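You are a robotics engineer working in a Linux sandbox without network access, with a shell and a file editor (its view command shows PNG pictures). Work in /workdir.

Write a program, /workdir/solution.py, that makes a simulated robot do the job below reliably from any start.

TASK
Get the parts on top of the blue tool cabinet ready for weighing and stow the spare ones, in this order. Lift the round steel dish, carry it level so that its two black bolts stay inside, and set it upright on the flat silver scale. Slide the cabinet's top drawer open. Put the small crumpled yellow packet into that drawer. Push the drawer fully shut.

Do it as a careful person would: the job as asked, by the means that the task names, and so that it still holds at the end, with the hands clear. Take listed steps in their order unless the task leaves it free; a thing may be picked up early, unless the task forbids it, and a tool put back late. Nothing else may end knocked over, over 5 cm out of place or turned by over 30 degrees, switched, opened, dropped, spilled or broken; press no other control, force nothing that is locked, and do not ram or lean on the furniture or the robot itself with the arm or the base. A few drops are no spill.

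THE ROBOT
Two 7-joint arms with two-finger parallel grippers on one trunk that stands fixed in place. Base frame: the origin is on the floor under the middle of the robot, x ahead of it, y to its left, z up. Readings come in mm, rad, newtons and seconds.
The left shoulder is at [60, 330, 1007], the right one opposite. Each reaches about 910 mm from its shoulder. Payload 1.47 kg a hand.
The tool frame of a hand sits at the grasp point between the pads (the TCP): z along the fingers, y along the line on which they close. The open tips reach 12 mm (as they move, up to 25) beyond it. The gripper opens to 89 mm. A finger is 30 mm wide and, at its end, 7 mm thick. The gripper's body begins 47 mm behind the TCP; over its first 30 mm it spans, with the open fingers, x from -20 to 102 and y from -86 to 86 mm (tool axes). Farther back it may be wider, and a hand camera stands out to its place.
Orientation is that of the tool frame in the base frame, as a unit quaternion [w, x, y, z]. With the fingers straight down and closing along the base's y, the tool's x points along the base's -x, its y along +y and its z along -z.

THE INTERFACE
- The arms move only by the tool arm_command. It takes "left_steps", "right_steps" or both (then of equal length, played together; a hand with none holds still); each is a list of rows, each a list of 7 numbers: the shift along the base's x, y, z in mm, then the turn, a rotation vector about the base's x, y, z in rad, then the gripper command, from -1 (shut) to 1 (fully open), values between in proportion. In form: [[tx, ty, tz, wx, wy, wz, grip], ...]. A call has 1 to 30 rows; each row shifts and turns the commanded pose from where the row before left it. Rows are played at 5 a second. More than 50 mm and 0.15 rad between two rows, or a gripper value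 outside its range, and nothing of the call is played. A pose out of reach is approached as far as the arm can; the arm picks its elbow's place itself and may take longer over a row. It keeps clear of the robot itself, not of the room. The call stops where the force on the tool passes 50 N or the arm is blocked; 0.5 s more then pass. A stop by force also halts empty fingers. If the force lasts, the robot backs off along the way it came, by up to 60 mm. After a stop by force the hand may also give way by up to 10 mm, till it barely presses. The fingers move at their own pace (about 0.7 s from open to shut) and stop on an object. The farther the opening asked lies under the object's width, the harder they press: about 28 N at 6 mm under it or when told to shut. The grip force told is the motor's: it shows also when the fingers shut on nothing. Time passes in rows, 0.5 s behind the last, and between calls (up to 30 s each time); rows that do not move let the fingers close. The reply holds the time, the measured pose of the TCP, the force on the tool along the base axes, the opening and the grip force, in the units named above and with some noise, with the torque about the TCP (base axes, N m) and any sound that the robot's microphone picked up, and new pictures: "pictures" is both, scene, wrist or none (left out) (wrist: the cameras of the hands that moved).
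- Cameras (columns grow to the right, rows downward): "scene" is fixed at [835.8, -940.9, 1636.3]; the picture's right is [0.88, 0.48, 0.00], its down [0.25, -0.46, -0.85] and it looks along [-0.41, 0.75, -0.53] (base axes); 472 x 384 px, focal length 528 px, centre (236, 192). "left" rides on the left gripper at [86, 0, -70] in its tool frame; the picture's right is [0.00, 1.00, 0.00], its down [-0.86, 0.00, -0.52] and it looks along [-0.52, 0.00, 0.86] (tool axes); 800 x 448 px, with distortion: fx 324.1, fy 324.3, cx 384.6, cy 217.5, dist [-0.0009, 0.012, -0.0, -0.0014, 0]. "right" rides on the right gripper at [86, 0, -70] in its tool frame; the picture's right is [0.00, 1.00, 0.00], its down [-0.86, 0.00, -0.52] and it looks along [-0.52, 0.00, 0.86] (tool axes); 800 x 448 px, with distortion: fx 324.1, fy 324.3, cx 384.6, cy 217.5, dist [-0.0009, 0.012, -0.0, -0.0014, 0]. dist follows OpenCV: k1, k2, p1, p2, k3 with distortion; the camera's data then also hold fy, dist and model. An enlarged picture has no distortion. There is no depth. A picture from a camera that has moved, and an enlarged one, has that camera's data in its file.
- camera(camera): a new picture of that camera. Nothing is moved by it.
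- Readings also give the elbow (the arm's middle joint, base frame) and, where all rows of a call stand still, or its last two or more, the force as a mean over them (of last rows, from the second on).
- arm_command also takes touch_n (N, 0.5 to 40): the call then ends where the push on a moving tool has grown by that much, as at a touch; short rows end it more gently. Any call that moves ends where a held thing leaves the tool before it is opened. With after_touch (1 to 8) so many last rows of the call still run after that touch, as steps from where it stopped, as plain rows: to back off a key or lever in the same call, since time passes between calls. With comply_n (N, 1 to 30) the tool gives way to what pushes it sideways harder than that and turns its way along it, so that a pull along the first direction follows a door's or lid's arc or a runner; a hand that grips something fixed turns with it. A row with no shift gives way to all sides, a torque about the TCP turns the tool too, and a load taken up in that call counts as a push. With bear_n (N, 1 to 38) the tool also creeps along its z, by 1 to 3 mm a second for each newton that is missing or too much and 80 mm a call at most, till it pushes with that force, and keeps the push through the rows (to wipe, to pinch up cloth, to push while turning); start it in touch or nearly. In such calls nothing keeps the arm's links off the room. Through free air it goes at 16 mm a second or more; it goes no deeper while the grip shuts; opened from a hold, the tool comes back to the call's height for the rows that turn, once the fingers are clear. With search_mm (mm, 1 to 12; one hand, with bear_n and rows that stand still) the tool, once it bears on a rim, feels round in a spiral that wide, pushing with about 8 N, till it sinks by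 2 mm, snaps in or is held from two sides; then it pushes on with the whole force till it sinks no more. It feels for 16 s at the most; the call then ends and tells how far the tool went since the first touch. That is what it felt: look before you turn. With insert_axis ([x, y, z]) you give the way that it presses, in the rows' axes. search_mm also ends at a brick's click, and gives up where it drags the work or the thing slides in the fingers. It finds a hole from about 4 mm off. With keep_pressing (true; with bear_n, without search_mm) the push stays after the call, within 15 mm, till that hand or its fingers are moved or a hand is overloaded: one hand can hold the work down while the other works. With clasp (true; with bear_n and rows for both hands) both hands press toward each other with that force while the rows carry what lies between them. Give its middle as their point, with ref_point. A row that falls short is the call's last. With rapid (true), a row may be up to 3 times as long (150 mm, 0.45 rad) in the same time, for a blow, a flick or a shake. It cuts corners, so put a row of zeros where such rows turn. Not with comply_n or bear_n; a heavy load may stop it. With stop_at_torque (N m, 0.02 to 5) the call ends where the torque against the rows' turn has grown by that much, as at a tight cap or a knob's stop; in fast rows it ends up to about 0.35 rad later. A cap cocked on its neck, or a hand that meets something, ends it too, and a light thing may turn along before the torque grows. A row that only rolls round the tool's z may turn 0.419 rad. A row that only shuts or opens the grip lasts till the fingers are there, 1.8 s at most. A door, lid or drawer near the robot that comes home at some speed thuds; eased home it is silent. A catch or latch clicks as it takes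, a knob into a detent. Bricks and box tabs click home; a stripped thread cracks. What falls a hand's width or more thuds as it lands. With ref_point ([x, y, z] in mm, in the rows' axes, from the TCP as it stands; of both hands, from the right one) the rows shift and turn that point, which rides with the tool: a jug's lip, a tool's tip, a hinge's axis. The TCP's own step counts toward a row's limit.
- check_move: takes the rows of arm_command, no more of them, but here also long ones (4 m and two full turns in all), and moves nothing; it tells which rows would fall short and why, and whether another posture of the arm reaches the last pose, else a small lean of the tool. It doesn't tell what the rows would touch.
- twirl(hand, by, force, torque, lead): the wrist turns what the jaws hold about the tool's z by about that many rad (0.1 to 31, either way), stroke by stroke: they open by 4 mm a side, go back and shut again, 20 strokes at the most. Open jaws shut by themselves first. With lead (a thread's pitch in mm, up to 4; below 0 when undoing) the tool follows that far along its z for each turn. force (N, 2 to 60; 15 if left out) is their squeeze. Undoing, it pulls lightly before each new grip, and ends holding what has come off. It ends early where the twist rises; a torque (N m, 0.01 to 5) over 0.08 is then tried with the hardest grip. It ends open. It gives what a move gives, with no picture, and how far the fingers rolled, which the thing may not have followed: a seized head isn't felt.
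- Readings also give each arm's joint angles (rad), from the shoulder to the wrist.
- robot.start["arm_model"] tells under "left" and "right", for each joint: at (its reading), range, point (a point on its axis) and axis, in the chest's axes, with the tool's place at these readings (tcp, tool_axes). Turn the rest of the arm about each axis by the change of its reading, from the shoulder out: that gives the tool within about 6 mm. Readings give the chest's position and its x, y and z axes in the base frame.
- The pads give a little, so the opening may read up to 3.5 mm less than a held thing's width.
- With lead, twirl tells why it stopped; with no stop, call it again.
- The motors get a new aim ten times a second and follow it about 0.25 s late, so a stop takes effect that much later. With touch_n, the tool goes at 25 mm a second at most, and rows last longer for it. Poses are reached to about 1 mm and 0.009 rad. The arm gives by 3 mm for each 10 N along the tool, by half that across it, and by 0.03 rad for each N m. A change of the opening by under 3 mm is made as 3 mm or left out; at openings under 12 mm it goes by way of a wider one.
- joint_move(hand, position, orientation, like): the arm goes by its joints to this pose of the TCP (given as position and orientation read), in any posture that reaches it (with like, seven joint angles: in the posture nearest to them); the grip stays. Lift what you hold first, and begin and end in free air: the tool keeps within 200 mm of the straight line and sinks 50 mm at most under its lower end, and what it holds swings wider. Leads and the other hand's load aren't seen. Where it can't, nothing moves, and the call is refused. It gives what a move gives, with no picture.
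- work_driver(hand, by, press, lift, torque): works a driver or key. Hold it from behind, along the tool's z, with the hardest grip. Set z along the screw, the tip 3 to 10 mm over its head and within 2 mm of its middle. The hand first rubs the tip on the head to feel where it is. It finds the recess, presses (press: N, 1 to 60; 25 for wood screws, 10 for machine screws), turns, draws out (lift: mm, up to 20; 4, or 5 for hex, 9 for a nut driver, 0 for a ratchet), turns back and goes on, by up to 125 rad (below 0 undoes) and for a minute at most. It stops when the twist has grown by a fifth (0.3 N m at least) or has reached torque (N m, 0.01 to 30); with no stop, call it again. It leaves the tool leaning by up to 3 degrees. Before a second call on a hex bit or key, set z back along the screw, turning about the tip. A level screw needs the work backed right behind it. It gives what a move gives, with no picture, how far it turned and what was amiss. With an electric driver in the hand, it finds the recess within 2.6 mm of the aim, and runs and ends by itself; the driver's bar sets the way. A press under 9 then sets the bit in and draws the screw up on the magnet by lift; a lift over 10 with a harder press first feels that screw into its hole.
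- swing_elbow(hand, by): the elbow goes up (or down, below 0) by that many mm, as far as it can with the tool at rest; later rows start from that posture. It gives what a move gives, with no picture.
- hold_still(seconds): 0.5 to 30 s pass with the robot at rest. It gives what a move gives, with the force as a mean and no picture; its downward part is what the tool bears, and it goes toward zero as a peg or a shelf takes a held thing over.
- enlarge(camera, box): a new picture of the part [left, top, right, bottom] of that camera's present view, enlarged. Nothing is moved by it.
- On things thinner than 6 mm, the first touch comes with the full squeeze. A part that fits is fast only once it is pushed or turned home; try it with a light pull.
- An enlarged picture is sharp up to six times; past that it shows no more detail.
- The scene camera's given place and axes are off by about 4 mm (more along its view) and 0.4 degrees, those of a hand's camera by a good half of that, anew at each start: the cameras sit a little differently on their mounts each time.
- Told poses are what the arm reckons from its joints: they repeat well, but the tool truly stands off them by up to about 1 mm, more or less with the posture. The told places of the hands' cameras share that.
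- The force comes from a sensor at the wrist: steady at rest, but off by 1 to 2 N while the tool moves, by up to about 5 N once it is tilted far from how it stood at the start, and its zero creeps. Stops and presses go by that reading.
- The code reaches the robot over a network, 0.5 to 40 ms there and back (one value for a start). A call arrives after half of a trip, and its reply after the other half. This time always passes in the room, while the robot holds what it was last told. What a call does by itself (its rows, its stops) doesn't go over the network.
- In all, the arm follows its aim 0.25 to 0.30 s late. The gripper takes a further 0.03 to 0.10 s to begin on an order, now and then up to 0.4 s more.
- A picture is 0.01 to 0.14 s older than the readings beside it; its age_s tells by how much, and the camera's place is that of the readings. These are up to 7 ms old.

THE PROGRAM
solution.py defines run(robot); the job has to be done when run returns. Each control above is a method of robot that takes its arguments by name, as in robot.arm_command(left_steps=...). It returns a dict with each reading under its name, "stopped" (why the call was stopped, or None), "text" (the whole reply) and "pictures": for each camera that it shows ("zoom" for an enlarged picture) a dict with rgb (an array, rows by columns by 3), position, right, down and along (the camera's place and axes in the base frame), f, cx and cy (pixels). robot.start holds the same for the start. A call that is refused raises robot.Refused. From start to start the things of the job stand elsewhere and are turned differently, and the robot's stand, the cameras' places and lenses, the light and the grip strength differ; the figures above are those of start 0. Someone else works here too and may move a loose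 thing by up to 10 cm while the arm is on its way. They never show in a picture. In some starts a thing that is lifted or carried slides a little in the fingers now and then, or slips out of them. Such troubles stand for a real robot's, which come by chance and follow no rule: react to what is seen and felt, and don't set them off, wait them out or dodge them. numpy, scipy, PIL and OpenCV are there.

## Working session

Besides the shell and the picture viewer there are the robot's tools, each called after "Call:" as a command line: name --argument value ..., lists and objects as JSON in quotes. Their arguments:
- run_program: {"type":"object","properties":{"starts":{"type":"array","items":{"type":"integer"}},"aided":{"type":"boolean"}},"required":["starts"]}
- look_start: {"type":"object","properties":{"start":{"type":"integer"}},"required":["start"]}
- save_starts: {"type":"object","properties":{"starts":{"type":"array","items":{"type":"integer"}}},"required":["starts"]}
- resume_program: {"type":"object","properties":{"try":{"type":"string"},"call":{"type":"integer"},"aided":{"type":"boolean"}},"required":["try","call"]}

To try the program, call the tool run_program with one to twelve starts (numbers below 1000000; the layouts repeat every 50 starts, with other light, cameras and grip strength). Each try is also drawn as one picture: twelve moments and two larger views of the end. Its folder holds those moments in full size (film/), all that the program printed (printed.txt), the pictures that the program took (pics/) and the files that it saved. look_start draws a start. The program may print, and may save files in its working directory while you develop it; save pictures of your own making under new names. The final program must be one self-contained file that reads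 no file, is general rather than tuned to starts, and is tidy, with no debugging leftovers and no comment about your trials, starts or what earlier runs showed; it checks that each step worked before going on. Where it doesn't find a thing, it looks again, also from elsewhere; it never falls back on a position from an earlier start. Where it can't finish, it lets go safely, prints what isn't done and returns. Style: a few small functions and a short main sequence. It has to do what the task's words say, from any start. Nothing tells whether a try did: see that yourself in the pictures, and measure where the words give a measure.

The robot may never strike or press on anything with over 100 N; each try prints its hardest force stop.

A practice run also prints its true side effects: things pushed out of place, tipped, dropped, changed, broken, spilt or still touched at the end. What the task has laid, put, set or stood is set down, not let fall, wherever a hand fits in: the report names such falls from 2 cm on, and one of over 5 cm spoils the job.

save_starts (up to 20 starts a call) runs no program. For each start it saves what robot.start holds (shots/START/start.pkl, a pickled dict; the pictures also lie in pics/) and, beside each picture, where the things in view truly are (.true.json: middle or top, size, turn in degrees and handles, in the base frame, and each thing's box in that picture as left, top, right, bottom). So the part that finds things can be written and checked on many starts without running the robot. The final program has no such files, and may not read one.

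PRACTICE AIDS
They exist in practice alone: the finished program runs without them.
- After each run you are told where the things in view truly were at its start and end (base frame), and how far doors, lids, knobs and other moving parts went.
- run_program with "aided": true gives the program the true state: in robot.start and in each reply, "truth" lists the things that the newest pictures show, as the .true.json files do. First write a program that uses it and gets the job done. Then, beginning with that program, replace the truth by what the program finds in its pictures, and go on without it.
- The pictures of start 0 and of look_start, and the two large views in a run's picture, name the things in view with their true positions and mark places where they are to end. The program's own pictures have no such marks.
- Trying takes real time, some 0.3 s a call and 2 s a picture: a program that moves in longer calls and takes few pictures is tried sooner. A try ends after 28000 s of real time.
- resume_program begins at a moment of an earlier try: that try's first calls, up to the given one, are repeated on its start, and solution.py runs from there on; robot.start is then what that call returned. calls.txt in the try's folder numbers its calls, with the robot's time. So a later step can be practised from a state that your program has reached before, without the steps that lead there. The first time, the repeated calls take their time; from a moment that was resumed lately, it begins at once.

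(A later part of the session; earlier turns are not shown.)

View /workdir/runs/012_start34/film.png

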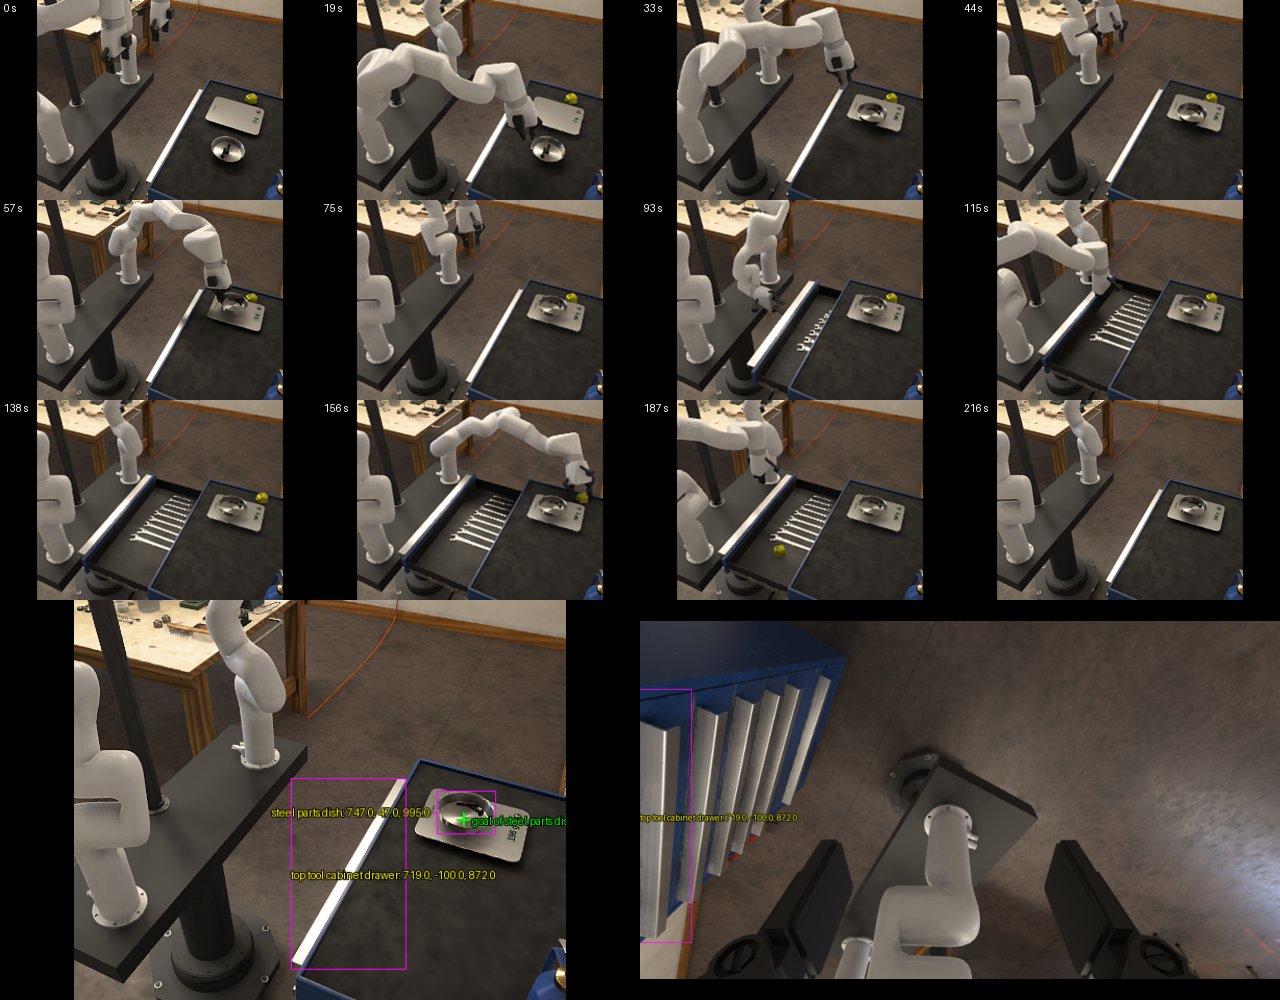

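```bash
cd /workdir; wc -l dev/main.py; sed -n 1,420p dev/main.py
```

```text
734 dev/main.py
"""Set the steel dish on the scale, then stow the yellow packet in the cabinet's top drawer.

Lengths are in mm and angles in degrees. Places on the cabinet are given as (u, v): u runs from
the face of the shut drawer's pull into the cabinet, v from its middle to the left.
"""
from collections import namedtuple
from itertools import product

import cv2
import numpy as np
from scipy.spatial.transform import Rotation

# The things. An outline is a rounded box: (half length, half width, corner radius).
MAT, MAT_U, MAT_Z, RIM_Z = (222, 332, 0), 265, 960, 972
SCALE, SCALE_Z, PAN_U, BUTTON = (110, 85, 18), 978, -18, (86, 55)
DISH, DISH_HEIGHT, DISH_FLOOR, DISH_FLARE = (60, 60, 60), 34, 11, 19.5
PACKET_RADIUS, PACKET_HALF_HEIGHT, PACKET_OPENING = 23, 19, 72
PULL_Z, PULL_DEPTH = 916, 33
DRAWER, DRAWER_WALL, DRAWER_FLOOR_Z, DRAWER_TOP_Z = (225, 290, 0), 21, 852, 933
PINCHED_TRAVEL, WIDE_OPEN, WALL_U = 165, 300, 545

# The robot.
FULL_OPENING, TIP, HALF_FINGER = 89, 25, 15
WRIST_BEHIND, WRIST_ASIDE, WRIST_REACH, COLUMN_CLEARANCE = 247, 76, (230, 642), 76
VIEWPOINTS = ((0, 50), (0, 31), (150, 45), (-150, 45), (150, 20), (-150, 20))
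UP, STILL = np.array([0.0, 0.0, 1.0]), np.zeros(3)

Tray = namedtuple("Tray", "place outline top wall floor")


class Mishap(Exception):
    """A step did not go as planned."""


# ---------------------------------------------------------------- geometry

class Place:
    """A spot and a heading on the floor plan."""

    def __init__(self, spot, yaw=0.0):
        c, s = np.cos(np.radians(yaw)), np.sin(np.radians(yaw))
        self.origin, self.yaw = np.array([spot[0], spot[1], 0.0]), yaw
        self.ahead, self.left = np.array([c, s, 0.0]), np.array([-s, c, 0.0])

    def point(self, u, v, z):
        u, v, z = (np.asarray(a, float)[..., None] for a in (u, v, z))
        return self.origin + u * self.ahead + v * self.left + z * UP

    def local(self, points):
        return (points - self.origin) @ self.ahead, (points - self.origin) @ self.left

    def outside(self, outline, points):
        """Signed distance of points from an outline that lies here."""
        u, v = self.local(points)
        a, b = np.abs(u) - outline[0] + outline[2], np.abs(v) - outline[1] + outline[2]
        return np.hypot(np.maximum(a, 0), np.maximum(b, 0)) + np.minimum(np.maximum(a, b), 0) - outline[2]

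    def grid(self, half, step, z):
        ticks = np.arange(-int(half / step), int(half / step) + 1) * step
        return self.point(ticks[:, None], ticks[None, :], z)


def gap(a, b):
    """Level distance between two points."""
    return np.hypot(a[0] - b[0], a[1] - b[1])


def bearing(a, b):
    return np.degrees(np.arctan2(b[1] - a[1], b[0] - a[0]))


def aim(yaw, pitch=0, spin=0, roll=0):
    """Fingers down with the camera toward yaw; spun about them, then leant to the left and ahead."""
    yaw, pitch, spin, roll, flip = np.radians(np.broadcast_arrays(yaw, pitch, spin, roll, 180))
    lean = Rotation.from_euler("ZYX", np.stack([yaw, -pitch, roll], -1))
    return lean * Rotation.from_euler("ZX", np.stack([spin, flip], -1))


def surface(trays, points, margin):
    """Height of what lies under the points, with all things widened by the margin."""
    height = np.zeros(points.shape[:-1])
    for tray in trays:
        distance = tray.place.outside(tray.outline, points)
        level = np.where(distance < -tray.wall - margin, tray.floor, tray.top)
        height = np.maximum(height, np.where(distance < margin, level, 0))
    return height


def gripper_points(opening):
    """Corners of the fingers, links, body, camera and wrist in the tool frame."""
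    pad = opening / 2
    corners = [(x, y, z) for x in (-16, 0, 16) for y in (pad, pad + 7) for z in (TIP, 5, -14)]
    corners += [(x, y, z) for x in (-9, 9) for y, z in ((pad + 13, 17), (pad + 18, -20), (pad + 48, -45))]
    corners += [(x, y, -47) for x in (-22, 28) for y in (0, 25, 51)]
    corners += [(-57, 17, -80), (-57, 17, -118), (95, 12, -64), (108, 12, -82)]
    corners += [(x, y, z) for x in (-42, 42) for y in (0, 42) for z in (-150, -200, -250)]
    return np.vstack([corners, np.multiply(corners, (1, -1, 1))])


def rise_needed(trays, position, rotation, opening):
    """By how much the gripper has to be raised to come in along its fingers without a touch."""
    corners = gripper_points(opening)
    points = position[..., None, :] + rotation.apply(np.vstack([corners - back * UP for back in (0, 20, 40, 60)]))
    return max(0.0, (surface(trays, points, 5) + 3 - points[..., 2]).max())


# ---------------------------------------------------------------- seeing

def project(picture, points):
    """Pixels at which the points appear; far off the picture for those out of view."""
    rays = points - picture["position"]
    depth = np.maximum(rays @ picture["along"], 1e-3)
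    x, y = (np.clip(rays @ picture[axis] / depth, -2, 2) for axis in ("right", "down"))
    k1, k2, p1, p2, k3 = picture.get("dist", np.zeros(5))
    r = x * x + y * y
    gain = 1 + r * (k1 + r * (k2 + r * k3))
    column = picture["f"] * (x * gain + 2 * p1 * x * y + p2 * (r + 2 * x * x))
    row = picture.get("fy", picture["f"]) * (y * gain + p1 * (r + 2 * y * y) + 2 * p2 * x * y)
    return np.stack([picture["cx"] + column, picture["cy"] + row], -1).astype(np.float32) - 0.5


def sample(picture, points):
    """Colours at an even grid of points; NaN outside the picture."""
    spacing = np.linalg.norm(points[0, 1] - points[0, 0])
    pixel = np.linalg.norm(points.mean((0, 1)) - picture["position"]) / picture["f"]
    image = cv2.GaussianBlur(picture["rgb"].astype(np.float32), (0, 0), max(0.5, 0.5 * spacing / pixel))
    return cv2.remap(image, project(picture, points), None, cv2.INTER_LINEAR, borderValue=(np.nan,) * 3)


def edge_field(picture, points):
    """Direction of rising brightness as complex numbers, of length near 1 at a clear edge."""
    along, across = np.gradient(np.log(sample(picture, points)[..., 2] + 15))
    slope = np.nan_to_num(along + 1j * across)
    return slope / np.hypot(np.abs(slope), 0.06)


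def find_outline(pictures, outline, z, inside, guess, spread, swing, steps):
    """Fit a level outline that is "dark", "bright" or "either" inside, from coarse to fine.

    Returns its place and the share of it that the pictures' edges bear out.
    """
    size = np.hypot(*outline[:2])
    power, sign = {"dark": (1, 1), "bright": (1, -1), "either": (2, 1)}[inside]
    for step in steps:
        spots = Place(guess.origin).grid(spread, step, 0)
        patch = Place((0, 0)).grid(size + 3 * step, step, 0)
        area = Place(guess.origin).grid((len(spots) // 2 + len(patch) // 2 + 0.5) * step, step, z)
        field = np.mean([edge_field(picture, area) ** power for picture in pictures], 0)
        turn, fits = np.degrees(step / size), []
        for yaw in guess.yaw + turn * np.arange(-int(swing / turn), int(swing / turn) + 1):
            distance = Place((0, 0), yaw).outside(outline, patch)
            along, across = np.gradient(distance, step)
            weight = np.exp(-(distance / step) ** 2)
            model = sign * (along + 1j * across) ** power * weight / weight.sum()
            pair = (np.dstack([a.real, a.imag]).astype(np.float32) for a in (field, model))
            _, score, _, (column, row) = cv2.minMaxLoc(cv2.matchTemplate(*pair, cv2.TM_CCORR))
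            fits.append((score, Place(spots[row, column], yaw)))
        score, guess = max(fits, key=lambda fit: fit[0])
        spread, swing = 3 * step, min(swing, 3 * turn)
    return guess, score


def find_mat(pictures, guess, spread, swing, steps):
    """The cabinet's place, from the dark mat inside the rim of its top."""
    middle = Place(guess.point(MAT_U, 0, 0), guess.yaw)
    mat, score = find_outline(pictures, MAT, MAT_Z, "dark", middle, spread, swing, steps)
    return Place(mat.point(-MAT_U, 0, 0), mat.yaw), score


def find_scale(picture, guess, spread, swing):
    """The scale's place, or None."""
    scale, score = find_outline([picture], SCALE, SCALE_Z, "bright", guess, spread, swing, (4, 1.5))
    return scale if score > 0.4 else None


def button_ahead(picture, scale):
    """The scale's place, heading toward the end with the dark button."""
    ends = [Place(scale.origin, scale.yaw + turn) for turn in (0, 180)]
    shades = [sample(picture, Place(end.point(*BUTTON, 0)).grid(10, 2, SCALE_Z)).mean() for end in ends]
    return ends[int(shades[1] < 0.8 * shades[0])]


def find_dish(picture, near, spread, steps, offsets=(0,)):
    """The middle of the dish's foot, taken to stand as high as the given point, or None.

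    From close by, trying several offsets in height makes up for the play in the camera's mount.
    """
    fits = [find_outline([picture], DISH, near[2] + DISH_HEIGHT + offset, "either", Place(near), spread, 0, steps)
            for offset in offsets]
    rim, score = max(fits, key=lambda fit: fit[1])
    return rim.point(0, 0, near[2]) if score > 0.3 else None


def find_bolts(picture, dish):
    """Points, 1 mm apart, at which something black lies on the floor of the dish."""
    points = Place(dish).grid(46, 1, dish[2] + DISH_FLOOR + 6)
    shade = sample(picture, points).mean(-1)
    floor = Place(dish).outside((46, 46, 46), points) < 0
    return points[floor & (shade < 0.4 * np.nanpercentile(shade[floor], 70))]


def yellow_blob(picture, points):
    """Middle and area of the largest yellow patch on a grid of points."""
    red, green, blue = np.moveaxis(sample(picture, points), -1, 0)
    yellow = (green > 0.76 * red) & (red > 0.76 * green) & (blue < 0.45 * green) & (green > 30)
    _, labels = cv2.connectedComponents(yellow.astype(np.uint8))
    counts = np.bincount(labels.ravel(), minlength=2)[1:]
    if not counts.any():
        return None, 0
    spacing = np.linalg.norm(points[0, 1] - points[0, 0])
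    return points[labels == 1 + counts.argmax()].mean(0), counts.max() * spacing ** 2


def find_packet(picture, near, spread, trays):
    """The middle of the packet, where the line of sight to it first meets a surface, or None."""
    seen, area = yellow_blob(picture, Place(near).grid(spread, 2, near[2]))
    if area < 0.3 * np.pi * PACKET_RADIUS ** 2:
        return None
    ray = seen - picture["position"]
    heights = np.arange(SCALE_Z + DISH_HEIGHT, DRAWER_FLOOR_Z - 1, -1.0) + PACKET_HALF_HEIGHT
    points = seen + np.outer(heights - seen[2], ray / ray[2])
    floors = [tray._replace(top=tray.floor) for tray in trays]
    resting = heights - PACKET_HALF_HEIGHT <= surface(floors, points, 0)
    return points[resting.argmax()] if resting.any() else None


def find_drawer(picture, cabinet):
    """How far the top drawer stands out, from where blue paint begins behind its pull, or None."""
    u = np.arange(-380.0, 80.0)
    strip = cabinet.point(u[:, None], np.arange(-120.0, 121.0), PULL_Z + 12)
    red, _, blue = np.moveaxis(np.log(sample(picture, strip) + 10), -1, 0)
    painted = (blue - red > np.nanmedian(blue - red) + 0.3).mean(1) > 0.3
    band = np.convolve(painted, np.ones(6), "valid") == 6
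    return PULL_DEPTH + 2 - u[band.argmax()] if band.any() else None


def find_tools(picture, cabinet, travel):
    """Points at which something bright lies on the floor of the open drawer."""
    u, v = np.arange(PULL_DEPTH + DRAWER_WALL - travel, 0, 4), np.arange(-DRAWER[1], DRAWER[1], 4)
    points = cabinet.point(u[:, None], v, DRAWER_FLOOR_Z + 5)
    shade = sample(picture, points).mean(-1)
    return points[shade > 2 * np.nanmedian(shade) + 10]


# ---------------------------------------------------------------- moving

class Arm:
    def __init__(self, robot, hand):
        self.robot, self.hand, self.side = robot, hand, 1 if hand == "left" else -1
        self.shoulder = np.add(robot.start["chest position"], robot.start["arm_model"][hand]["point"][0])
        self.grip, self.parked = 1.0, False
        self.read(robot.start)

    def read(self, reply):
        self.position = np.array(reply[self.hand + "_position"])
        self.rotation = Rotation.from_quat(np.roll(reply[self.hand + "_orientation"], -1))
        self.width = reply[self.hand + "_gripper_width"]
        self.stopped = reply["stopped"]

    def look(self):
        return self.robot.camera(camera=self.hand)["pictures"][self.hand]

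    def reaches(self, position, rotation):
        """Whether the wrist is neither too near the shoulder nor too far from it in this pose."""
        x, y, z = rotation.inv().apply(position - self.shoulder)
        return WRIST_REACH[0] < np.hypot(z - WRIST_BEHIND, np.hypot(x, y) - WRIST_ASIDE) < WRIST_REACH[1]

    def legs(self, poses):
        """The shifts and turns that lead from here through the poses."""
        path = [(self.position, self.rotation), *poses]
        return [(b[0] - a[0], (b[1] * a[1].inv()).as_rotvec()) for a, b in zip(path, path[1:])]

    def row(self, shift, turn):
        return [float(value) for value in (*shift, *turn, self.grip)]

    def can_follow(self, poses):
        """Whether the arm can go straight from pose to pose without meeting the robot."""
        rows = [self.row(*leg) for leg in self.legs(poses)]
        return "fall short" not in self.robot.check_move(**{self.hand + "_steps": rows})["text"]

    def play(self, legs, speed=200, touch=None):
        """Shift and turn evenly along the legs, at most until the push has grown by touch newtons."""
        rows = []
        for shift, turn in legs:
            count = int(max(np.linalg.norm(shift) / (speed / 5), np.linalg.norm(turn) / 0.12)) + 1
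            rows += [self.row(shift / count, turn / count)] * count
        rows += [self.row(STILL, STILL)] * (speed > 100)
        guard = {"touch_n": touch} if touch else {}
        for first in range(0, len(rows), 30):
            self.read(self.robot.arm_command(**{self.hand + "_steps": rows[first:first + 30]}, **guard))
            if self.stopped:
                return

    def shift(self, shift, speed=200, touch=None):
        self.play([(shift, STILL)], speed, touch)

    def follow(self, poses, speed=200, touch=None):
        """Move straight from pose to pose, and make sure of having got to the last one."""
        self.play(self.legs(poses), speed, touch)
        (shift, turn), = self.legs(poses[-1:])
        if np.linalg.norm(shift) > 6 or np.linalg.norm(turn) > 0.08:
            raise Mishap(f"the {self.hand} hand did not arrive ({self.stopped or 'out of reach'})")

    def go(self, position, rotation=None, speed=200, touch=None):
        self.follow([(position, self.rotation if rotation is None else rotation)], speed, touch)

    def open_to(self, width):
        self.grip = 2 * width / FULL_OPENING - 1
        self.shift(STILL, speed=100)

    def back_off(self, distance):
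        self.shift(-distance * self.rotation.apply(UP), speed=100)

    def swing_to(self, position, rotation):
        """Go through free air to a pose, if possible in a posture with every joint far from its limits."""
        like = [float(-self.side * np.radians(bearing(self.shoulder, position))), -0.3, 0, 1.5, 0, 1.5, 0]
        self.parked = False
        try:
            self.read(self.robot.joint_move(hand=self.hand, position=position.tolist(), like=like,
                                            orientation=np.roll(rotation.as_quat(), 1).tolist()))
        except self.robot.Refused:
            print("joint_move refused")
            self.play(self.legs([(position, rotation)]))
        if self.stopped:
            raise Mishap(f"the {self.hand} arm was stopped ({self.stopped})")

    def rise(self):
        """Lift the hand clear of all that is on the cabinet, drawing it in where the arm is stretched."""
        if self.position[2] < 1120:
            inward = max(0, gap(self.position, self.shoulder) - 600) / 2
            toward = Place(self.position, bearing(self.position, self.shoulder))
            self.shift(toward.point(inward, 0, 1140) - self.position)

    def park(self):
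        if not self.parked:
            self.rise()
            outward = Place(self.shoulder, 60 * self.side)
            self.swing_to(outward.point(330, 0, 1220), aim(outward.yaw))
            self.parked = True

    def set_down(self, drop, opening):
        """Lower what is held until it touches, at most by drop, then open and back off."""
        self.shift(-drop * UP, speed=20, touch=2.5)
        self.open_to(opening)
        self.back_off(65)

    def let_go(self):
        """End whatever the hand was doing without dropping or dragging anything."""
        holding = self.grip == -1 and self.width > 2
        upright = self.rotation.apply(UP)[2] < -0.3
        if holding:
            self.set_down(180 if upright else 0, min(self.width + 20, FULL_OPENING))
        elif self.position[2] < 1050:
            self.back_off(45)
        self.rise()


# ---------------------------------------------------------------- the job

class Job:
    """The two arms and what is known of the cabinet and the things on it."""

    def __init__(self, robot):
        self.robot = robot
        self.arms = [Arm(robot, hand) for hand in ("left", "right")]
        self.cabinet = self.scale = self.dish = self.bolts = self.packet = self.tools = None
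        self.drawer, self.view_error = 0.0, STILL

    def nearest(self, point):
        return min(self.arms, key=lambda arm: gap(arm.shoulder, point))

    def use(self, arm):
        """Make this the working arm; the other one keeps out of its way."""
        for other in self.arms:
            if other is not arm:
                other.park()
        self.arm = arm
        arm.rise()
        return arm

    def ready(self, arm):
        """Bring an arm to a raised pose in front of the cabinet, from which all its moves begin."""
        toward = Place(arm.shoulder, bearing(arm.shoulder, self.cabinet.origin))
        self.use(arm).swing_to(toward.point(380, 0, 1200), aim(toward.yaw, 15))
        return arm

    def view(self, v=0, pitch=50):
        """A picture from high above the cabinet's front."""
        arm = self.use(self.nearest(self.cabinet.origin))
        arm.swing_to(self.cabinet.point(-50, v, 1300), aim(self.cabinet.yaw, pitch))
        if arm.grip < 1:
            arm.open_to(FULL_OPENING)
        picture = arm.look()
        return {**picture, "position": picture["position"] - self.view_error}

    def scene(self):
        return self.robot.camera(camera="scene")["pictures"]["scene"]

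    def trays(self, dish=True):
        """The top, the drawer, the scale and the dish, each as a floor inside a wall."""
        top = Place(self.cabinet.point(MAT_U, 0, 0), self.cabinet.yaw)
        drawer = Place(self.cabinet.point(PULL_DEPTH + DRAWER[0] - self.drawer, 0, 0), self.cabinet.yaw)
        trays = [Tray(top, (MAT[0] + 9, MAT[1] + 8, 0), RIM_Z, 8, MAT_Z),
                 Tray(drawer, DRAWER, DRAWER_TOP_Z, DRAWER_WALL, DRAWER_FLOOR_Z),
                 Tray(Place(self.cabinet.point(WALL_U + 100, 0, 0), self.cabinet.yaw), (100, 900, 0), 2000, 0, 2000),
                 Tray(self.scale, SCALE, SCALE_Z, 0, SCALE_Z)]
        if dish:
            trays.append(Tray(Place(self.dish), DISH, self.dish[2] + DISH_HEIGHT, 12, self.dish[2] + DISH_FLOOR))
        return trays

    def pan(self):
        return self.scale.point(PAN_U, 0, SCALE_Z)

    def drawer_room(self):
        """How far the drawer may come out before its pull nears an arm's column."""
        return min(WIDE_OPEN, *(-self.cabinet.local(arm.shoulder)[0] - COLUMN_CLEARANCE for arm in self.arms))

    def drawer_lane(self, arm):
        """The v at which this arm, pointing down, works easily along the drawer's whole travel."""
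```

```bash
cd /workdir; sed -n 420,1100p dev/main.py
```

```text
        """The v at which this arm, pointing down, works easily along the drawer's whole travel."""
        v = self.cabinet.local(arm.shoulder)[1]
        return float(np.clip(v - np.sign(v) * 340, -170, 170))


def find_cabinet(job):
    """Place the cabinet roughly by all cameras, then closely from above."""
    pictures = list(job.robot.start["pictures"].values())
    for _ in range(3):
        job.cabinet, _ = find_mat(pictures, Place((380, 0)), 700, 75, (10,))
        picture = job.view()
        job.cabinet, score = find_mat([picture], job.cabinet, 150, 10, (5, 1.5))
        if score > 0.4:
            return
        pictures = [picture, job.scene()]
    raise Mishap("the cabinet was not found")


def survey(job):
    """Find the scale, and the dish with its bolts; look from elsewhere if need be."""
    middle = Place(job.cabinet.point(MAT_U, 0, 0), job.cabinet.yaw)
    for viewpoint in VIEWPOINTS:
        picture = job.view(*viewpoint)
        scale = find_scale(picture, middle, 320, 90)
        dish = find_dish(picture, middle.point(0, 0, (MAT_Z + SCALE_Z) / 2), 320, (4, 2))
        if scale is None or dish is None:
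            continue
        level = np.interp(scale.outside(SCALE, dish), (0, 44, 50), (SCALE_Z, (MAT_Z + SCALE_Z) / 2, MAT_Z))
        dish = find_dish(picture, np.append(dish[:2], level), 20, (1.5,))
        if dish is not None:
            job.scale, job.dish, job.bolts = button_ahead(picture, scale), dish, find_bolts(picture, dish)
            return picture
    raise Mishap("the scale or the dish is not to be seen")


def locate_packet(job):
    """Find the packet on the cabinet or in its drawer; look from elsewhere if need be."""
    for viewpoint in VIEWPOINTS:
        picture = survey(job) if viewpoint is VIEWPOINTS[0] else job.view(*viewpoint)
        job.packet = find_packet(picture, job.cabinet.point(100, 0, MAT_Z), 430, job.trays())
        if job.packet is not None:
            return job.packet
    raise Mishap("the packet is not to be seen")


def measure_drawer(job):
    for v in (0, 100, -100):
        picture = job.view(v, 31)
        travel = find_drawer(picture, job.cabinet)
        if travel is not None:
            job.drawer = travel
            if travel > 100:
                job.tools = find_tools(picture, job.cabinet, travel)
            return travel
    raise Mishap("the drawer's front is not to be seen")


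def rim_grips(job):
    """Ways to pinch the dish's wall along its flare, most upright first: (arm, TCP from the dish, rotation)."""
    arms = sorted(job.arms, key=lambda arm: gap(arm.shoulder, job.dish) + gap(arm.shoulder, job.pan()))
    for roll, arm, turn in product((0, 20, 35, 50), arms, (0, -20, -40, -60, -80, 20)):
        inward = Place((0, 0), bearing(arm.shoulder, job.dish) + turn)
        rotation = aim(inward.yaw, DISH_FLARE, 90, roll)
        beyond = (10 - HALF_FINGER * np.sin(np.radians(roll))) / np.cos(np.radians(roll))
        offset = inward.point(-53.3, 0, DISH_FLOOR + 13.5) - (TIP - beyond) * rotation.apply(UP)
        u, v = inward.local(job.bolts - job.dish)
        if (np.count_nonzero((u < -28) & (np.abs(v) < 19)) < 15
                and rise_needed(job.trays(dish=False), job.dish + offset, rotation, 24) < 3
                and all(arm.reaches(spot + offset + 35 * UP, rotation) for spot in (job.dish, job.pan()))):
            yield arm, offset, rotation


def pinch_dish(job, arm, offset, rotation):
    """Take the dish's wall between the fingers, looking at it twice on the way in."""
    arm.open_to(24)
    for back, speed, touch, leeway in ((60, 200, None, 15), (0, 25, 4, 7)):
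        arm.go(job.dish + offset - back * rotation.apply(UP), rotation, speed, touch)
        seen = find_dish(arm.look(), job.dish, 25, (1.5,), range(-10, 11, 2))
        if seen is None or gap(seen, job.dish) > leeway:
            raise Mishap("the dish is no longer where it was")
        if back:
            job.dish = seen
            arm.go(seen + offset - 35 * rotation.apply(UP), rotation)
    arm.open_to(0)
    if not 2 < arm.width < 12:
        raise Mishap("the fingers missed the dish's wall")


def weigh_dish(job):
    """Carry the dish low and level to the scale's pan, which the fixed camera keeps an eye on."""
    arm, offset, rotation = next(rim_grips(job), (None,) * 3)
    if arm is None:
        raise Mishap("no hand can carry the dish to the scale")
    before = find_scale(job.scene(), job.scale, 40, 5)
    pinch_dish(job, job.ready(arm), offset, rotation)
    lift = 15 if job.dish[2] == SCALE_Z else 15 + SCALE_Z - MAT_Z
    spare = job.dish[2] + lift - SCALE_Z
    arm.go(job.dish + offset + lift * UP, speed=60)
    arm.go(job.pan() + offset + spare * UP, speed=100)
    now = before and find_scale(job.scene(), before, 110, 30)
    if now and gap(now.origin, before.origin) > 15:
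        job.scale = Place(job.scale.origin + now.origin - before.origin, job.scale.yaw + now.yaw - before.yaw)
        arm.go(job.pan() + offset + spare * UP, speed=100)
    if arm.width < 2:
        raise Mishap("the dish slipped out")
    arm.set_down(spare + SCALE_Z - MAT_Z + 5, 24)


def dish_is_weighed(job):
    survey(job)
    return gap(job.dish, job.pan()) < 18


def approach_pull(job, arm):
    """Bring the open fingers, level and one above the other, in front of the pull."""
    cabinet = job.cabinet
    between = np.mean([cabinet.local(each.shoulder)[1] for each in job.arms])
    slanted, level = (aim(cabinet.yaw - 15 * arm.side, pitch, -90 * arm.side) for pitch in (45, 90))
    arm.open_to(45)
    for aside in (40, 0, 80, -40, -80, -120):
        v = np.clip(between - aside * arm.side, -200, 200)
        way_in = [(cabinet.point(-job.drawer - 80, v, 1080), slanted),
                  (cabinet.point(-job.drawer - 65, v, PULL_Z), level)]
        way_out = [(cabinet.point(-min(job.drawer_room(), PINCHED_TRAVEL) - 45, v, z), level) for z in (PULL_Z, 1140)]
        if arm.can_follow(way_in + way_out):
            arm.follow(way_in)
            arm.go(cabinet.point(-job.drawer - 15, v, PULL_Z), speed=100)
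            return
    raise Mishap("no hand can reach the drawer's pull")


def pull_drawer(job):
    """Feel for the drawer's front, pinch the pull and draw it out."""
    arm = job.ready(max(job.arms, key=lambda arm: gap(arm.shoulder, job.cabinet.origin)))
    approach_pull(job, arm)
    ahead = job.cabinet.ahead
    arm.shift(40 * ahead, speed=15, touch=4)
    if not arm.stopped:
        raise Mishap("the fingers did not meet the drawer's front")
    felt = job.cabinet.local(arm.position)[0] + TIP - PULL_DEPTH + job.drawer
    print("felt", felt, job.drawer)
    job.cabinet, job.view_error = Place(job.cabinet.point(felt, 0, 0), job.cabinet.yaw), job.view_error - felt * ahead
    arm.shift(-5 * ahead)
    arm.open_to(0)
    if not 18 < arm.width < 30:
        raise Mishap("the fingers missed the drawer's pull")
    arm.shift(-25 * ahead, speed=20)
    arm.shift(-(min(job.drawer_room(), PINCHED_TRAVEL) - job.drawer - 25) * ahead, speed=60)
    if arm.width < 18:
        raise Mishap("the fingers slid off the drawer's pull")
    arm.open_to(45)
    arm.shift(-45 * ahead)
    arm.shift((1140 - PULL_Z) * UP)


def widen_drawer(job):
    """Hook the shut fingers behind the drawer's front from above and draw it on."""
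    cabinet, arm = job.cabinet, job.ready(job.nearest(job.cabinet.origin))
    v, hooked = job.drawer_lane(arm), PULL_DEPTH + DRAWER_WALL + HALF_FINGER
    arm.open_to(0)
    arm.go(cabinet.point(hooked + 15 - job.drawer, v, 970), aim(cabinet.yaw))
    arm.go(cabinet.point(hooked + 15 - job.drawer, v, DRAWER_TOP_Z), touch=4)
    arm.go(cabinet.point(hooked - job.drawer_room(), v, DRAWER_TOP_Z), touch=20)
    arm.shift(15 * cabinet.ahead)


def open_drawer(job):
    if job.drawer < 120:
        job.drawer = job.drawer if job.drawer > 8 else 0.0
        pull_drawer(job)
    else:
        widen_drawer(job)


def drawer_is_open(job):
    return measure_drawer(job) > job.drawer_room() - 20


def attitudes(arm, point):
    """The ways in which an arm can point its hand at a spot, and how awkward each of them is."""
    turn, pitch, spin = np.array(list(product(range(-40, 41, 20), (0, 15, 30, 45, 55, 65), range(-75, 76, 15)))).T
    rotations = aim(bearing(arm.shoulder, point) + turn, pitch, spin)
    easy = np.abs(turn + spin) <= 100
    return rotations[easy], (0.1 * pitch + 0.02 * (np.abs(turn) + np.abs(spin)))[easy]


def packet_grip(job, arm):
    """The pose that gets the fingers deepest round the packet without touching anything."""
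    trays, grips = job.trays(), []
    for rotation, awkward in zip(*attitudes(arm, job.packet)):
        position = job.packet - 12 * rotation.apply(UP)
        if arm.reaches(position + 35 * UP, rotation):
            rise = rise_needed(trays, position, rotation, PACKET_OPENING)
            grips.append((rise + awkward, position + rise * UP, rotation))
    if not grips:
        raise Mishap("the packet is out of reach")
    return min(grips, key=lambda grip: grip[0])[1:]


def packet_berth(job, arm, position, rotation):
    """The pose that stands the packet, gripped so, upright on a near and bare spot of the drawer's floor."""
    trays, berths = job.trays(), []
    for depth, v in product((36, 48, 62, 80, 105, 135), range(-210, 211, 35)):
        spot = job.cabinet.point(PULL_DEPTH + DRAWER_WALL + depth - job.drawer, v, DRAWER_FLOOR_Z + PACKET_HALF_HEIGHT)
        turns = attitudes(arm, spot)[0] * rotation.inv()
        tilt, swing = np.degrees([np.arccos(turns.apply(UP)[:, 2].clip(-1, 1)), turns.magnitude()])
        cluttered = (np.hypot(*(job.tools - spot)[:, :2].T) < 28).any()
        costs = gap(spot, job.packet) + 500 * cluttered + swing + 0.4 * tilt ** 2
        berths += [(costs[i], spot, turns, i) for i in np.flatnonzero((tilt < 42) & (swing < 120))]
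    for _, spot, turns, i in sorted(berths, key=lambda berth: berth[0]):
        berth, lowering = spot + turns[i].apply(position - job.packet), turns[i] * rotation
        if (all(arm.reaches(berth + z * UP, lowering) for z in (0, 70, 140))
                and rise_needed(trays, berth + 3 * UP, lowering, PACKET_OPENING) < 3):
            return berth, lowering
    raise Mishap("there is no room for the packet in the drawer")


def low_route(job, arm, start, rotation, goal):
    """Waypoints on which the gripped packet passes low over the top, round the dish, to above the goal."""
    cabinet, trays, routes = job.cabinet, job.trays(), []
    hang, (depth, _) = start[2] - job.packet[2] + PACKET_HALF_HEIGHT, cabinet.local(start)
    for share, v in product((1, 0.8, 0.6), range(-260, 261, 20)):
        path = [start, *(cabinet.point(u, v, start[2]) for u in (share * depth, 0))]
        points = np.vstack([np.linspace(a, b, 20) for a, b in zip(path, path[1:])])
        z = max(surface(trays, points, 45).max() + hang + 14, start[2] + rise_needed(trays, points, rotation, 50))
        path = [np.append(point[:2], z) for point in (*path, goal)]
        if all(arm.reaches(point, rotation) for point in path[1:3]):
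            routes.append((20 * z + sum(map(gap, path, path[1:])), path))
    if not routes:
        raise Mishap("there is no way from the packet to the drawer")
    return min(routes, key=lambda route: route[0])[1]


def stow_packet(job):
    """Pick the packet up, carry it low to the drawer and set it down there."""
    arm = job.ready(job.nearest(job.packet))
    position, rotation = packet_grip(job, arm)
    berth, lowering = packet_berth(job, arm, position, rotation)
    lifted, *turns, above = low_route(job, arm, position, rotation, berth)
    arm.open_to(PACKET_OPENING)
    arm.go(position - 70 * rotation.apply(UP), rotation)
    seen = find_packet(arm.look(), job.packet, 90, job.trays())
    if seen is None or gap(seen, job.packet) > 15:
        raise Mishap("the packet is no longer where it was")
    shift = (seen - job.packet) * (0.7, 0.7, 0)
    arm.go(position + shift - 45 * rotation.apply(UP), rotation)
    arm.go(position + shift, rotation, touch=3)
    arm.open_to(0)
    if not 25 < arm.width < 64:
        raise Mishap("the fingers missed the packet")
    arm.go(lifted + shift, speed=100)
    arm.follow([(turns[0], rotation), (turns[1], rotation), (above, lowering), (berth + 18 * UP, lowering)], speed=170)
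    if arm.width < 25:
        raise Mishap("the packet slipped out")
    arm.set_down(28, PACKET_OPENING)


def packet_is_stowed(job):
    return locate_packet(job)[2] < DRAWER_TOP_Z


def shut_drawer(job):
    """Push on the pull with the shut fingertips, leaning in as the cabinet nears, and ease it home."""
    cabinet, arm = job.cabinet, job.ready(job.nearest(job.cabinet.origin))
    v = job.drawer_lane(arm)

    def pushing(travel, height=PULL_Z - 3):
        rotation = aim(cabinet.yaw, np.interp(travel, (30, 330), (35, 0)))
        return cabinet.point(-travel, v, height) - rotation.apply((HALF_FINGER, 0, TIP)), rotation

    arm.open_to(0)
    arm.go(*pushing(job.drawer + 20, 980))
    arm.go(*pushing(job.drawer + 20), touch=4)
    if job.drawer > 30:
        arm.go(*pushing(30), touch=20)
    for push in (25, 40):
        arm.shift(pushing(-push / 2)[0] - arm.position, speed=15, touch=push)
        print("home", cabinet.local(arm.position - pushing(0)[0] + cabinet.origin)[0].round(1))
        if (arm.position - pushing(0)[0]) @ cabinet.ahead > -2.5:
            break
    arm.shift(-30 * cabinet.ahead, speed=100)


def drawer_is_shut(job):
    return measure_drawer(job) < 6


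def carry_out(job, step, is_done, tries=6):
    """Do a step until a fresh look shows that it has worked."""
    for _ in range(tries):
        if is_done(job):
            return
        try:
            step(job)
        except Mishap as mishap:
            print(f"Trying again: {mishap}.")
            job.arm.let_go()
    if not is_done(job):
        raise Mishap(f"{tries} tries were not enough")


def run(robot):
    job = Job(robot)
    try:
        find_cabinet(job)
        carry_out(job, weigh_dish, dish_is_weighed)
        carry_out(job, open_drawer, drawer_is_open)
        carry_out(job, stow_packet, packet_is_stowed)
        carry_out(job, shut_drawer, drawer_is_shut)
        carry_out(job, weigh_dish, dish_is_weighed)
    except (Mishap, robot.Refused) as mishap:
        print(f"Not done: {mishap}.")
        job.arm.let_go()
    for arm in job.arms:
        arm.park()
```

```bash
cd /workdir; cat dev/harness.py dev/ed.py dev/lg.sh dev/sm.py; ls runs; ls runs/012_start34 runs/012_start34/pics
```

```text
# ---- development harness: logs every call
_run = run
import builtins as _b
def _log(*a):
    with open('log.txt', 'a') as f: _b.print(*a, file=f)
def print(*a):
    _log('>>>', *a)
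    if not str(a[0]).startswith(('felt', 'home')): _b.print(*a)
class _Proxy:
    def __init__(self, robot):
        self._r = robot; self.start = robot.start; self.Refused = robot.Refused; self.n = 0
    def __getattr__(self, name):
        f = getattr(self._r, name)
        def call(**kw):
            import sys
            r = f(**kw); self.n += 1
            fr = sys._getframe(1); names = []
            while fr and fr.f_code.co_name != 'run':
                names.append(fr.f_code.co_name); fr = fr.f_back
            hand = kw.get('hand') or ('left' if 'left_steps' in kw else 'right' if 'right_steps' in kw else None)
            s = f"#{self.n} {'<'.join([n for n in names if n not in ('play', 'follow', 'shift', 'carry_out')][:3])} "
            if hand and hand + '_position' in r:
                s += f"{hand[0]} t{r['time']} {r[hand+'_position']} F{r[hand+'_contact_force']} M{r[hand+'_moment']} w{r[hand+'_gripper_width']} q{[round(x,1) for x in r[hand+'_joint angles']]}"
                known = ('time', 'left_', 'right_', 'chest', hand + ' joints allow')
                extra = [l for l in r['text'].split('\n') if not l.startswith(known)]
                if extra: s += ' !! ' + ' | '.join(extra)[:300]
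                for l in extra:
                    if not l.startswith(('stops so far', 'heard: click')) and 'as much as was asked' not in l: _b.print(f'#{self.n}', [n for n in names if n not in ('play', 'follow', 'shift', 'carry_out')][:2], l[:150])
            elif name == 'check_move': s += r['text'][:200]
            if name == 'camera' and 'truth' in r:
                s += ' '.join(f"{t['name'][:11]}:{t.get('now', t.get('centre'))}{'/%d' % t['tilt'] if t.get('tilt') else ''}" for t in r['truth'] if t['name'] in ('steel parts dish', 'parts packet', 'bench scale', 'top tool cabinet drawer'))
            _log('  ', s)
            return r
        return call
def _wrap(name):
    f = globals()[name]
    def g(*a, **k):
        r = f(*a, **k)
        def show(x):
            if isinstance(x, Place): return f"Place({x.origin[:2].round(1)},{x.yaw:.2f})"
            if isinstance(x, (tuple, list)): return '(' + ', '.join(map(show, x)) + ')'
            if isinstance(x, np.ndarray): return str(x.round(1)) if x.size < 7 else f'n={len(x)}'
            if isinstance(x, Rotation): return 'z' + str(x.apply(UP).round(2)) + ' x' + str(x.apply((1, 0, 0)).round(2))
            if isinstance(x, float): return f'{x:.2f}'
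            return str(x)
        _log('     =', name, show(r))
        return r
    globals()[name] = g
for _n in ('find_outline', 'find_mat', 'find_scale', 'find_dish', 'find_bolts', 'find_packet', 'find_drawer', 'packet_grip', 'packet_berth', 'low_route', 'find_tools'):
    if _n in globals(): _wrap(_n)
def run(robot):
    _run(_Proxy(robot))
s=open('/workdir/dev/main.py').read()
def rep(a,b):
    global s
    assert s.count(a)>=1,a
    s=s.replace(a,b)
def between(a,b,new):
    global s
    i=s.index(a); j=s.index(b,i) if b else len(s)
    s=s[:i]+new+s[j:]
def save():
    open('/workdir/dev/main.py','w').write(s)
    open('/workdir/solution.py','w').write(s+open('/workdir/dev/harness.py').read())
#!/bin/bash
# lg.sh run from to
grep -v find_outline runs/$1*/log.txt | sed 's/ M\[[^]]*\]//; s/, /,/g; s/ q\[[^]]*\]//; s/the force on the tool changed by as much as was asked.*/TOUCH/; s/steel parts/D/; s/top tool ca/Dr/; s/parts packe/P/; s/bench scale/S/; s/^ *//; s/shift<//; s/<carry_out//' | awk -v a=${2:-0} -v b=${3:-9999} '/^#/{n=substr($1,2)+0} n>=a&&n<=b' | cut -c1-${4:-200}
import sys,glob,re,numpy as np
for d in sorted(glob.glob('/workdir/runs/'+sys.argv[1]+'*'),key=lambda d:int(d.split('start')[1])):
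    t=open(d+'/log.txt').read(); L=t.split('\n')
    g=lambda p:re.findall(p,t)
    w=[re.search(r' w([\d.]+)',l).group(1) for l in L if re.match(r' +#\d+ (open_to<stow_packet|stow_packet|set_down<stow)',l)]
    wd=[re.search(r' w([\d.]+)',l).group(1) for l in L if re.match(r' +#\d+ (open_to<pinch|set_down<weigh)',l)]
    sc=[re.search(r', ([\d.]+)\)$',L[i+1]).group(1) for i,l in enumerate(L) if 'scene<weigh' in l]
    print(d.split('start')[1],'felt',[round(float(x)) for x in g(r'>>> felt (\S+)')],'home',*g(r'>>> home (\S+)'),'drawer',*[x[:-3] for x in g(r'= find_drawer (\S+)')],'| scene',*sc,'| wD',*wd[1:],'| wP',*w[1:],'| bolts',*g(r'find_bolts n=(\d+)')[::2],'| P',*[x.replace(' ','').replace('.0','') for x in g(r'parts packe:(\[[^]]*\]\S*)')[-1:]],'refused'*len(g('refused')))
003_start0
004_start0
005_start0
006_start8
007_start0
008_start0
009_start1
009_start10
009_start27
009_start33
009_start6
009_start8
010_start8
011_start11
011_start2
011_start27
011_start28
011_start3
011_start33
011_start36
011_start4
011_start5
011_start7
011_start8
011_start9
012_start0
012_start1
012_start10
012_start14
012_start18
012_start26
012_start30
012_start33
012_start34
012_start35
012_start5
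012_start8
runs/012_start34:
calls.txt
film
film.png
log.txt
pics
printed.txt
solution.py

runs/012_start34/pics:
000_left.json
000_left.png
000_right.json
000_right.png
000_scene.json
000_scene.png
004_right.json
004_right.png
006_right.json
006_right.png
007_scene.json
007_scene.png
012_right.json
012_right.png
015_right.json
015_right.png
020_scene.json
020_scene.png
029_right.json
029_right.png
030_scene.json
030_scene.png
037_left.json
037_left.png
040_left.json
040_left.png
045_scene.json
045_scene.png
053_right.json
053_right.png
056_right.json
056_right.png
078_right.json
078_right.png
091_right.json
091_right.png
093_right.json
093_right.png
099_left.json
099_left.png
104_right.json
104_right.png
110_left.json
110_left.png
125_right.json
125_right.png
127_right.json
127_right.png
140_right.json
140_right.png
143_right.json
143_right.png
```

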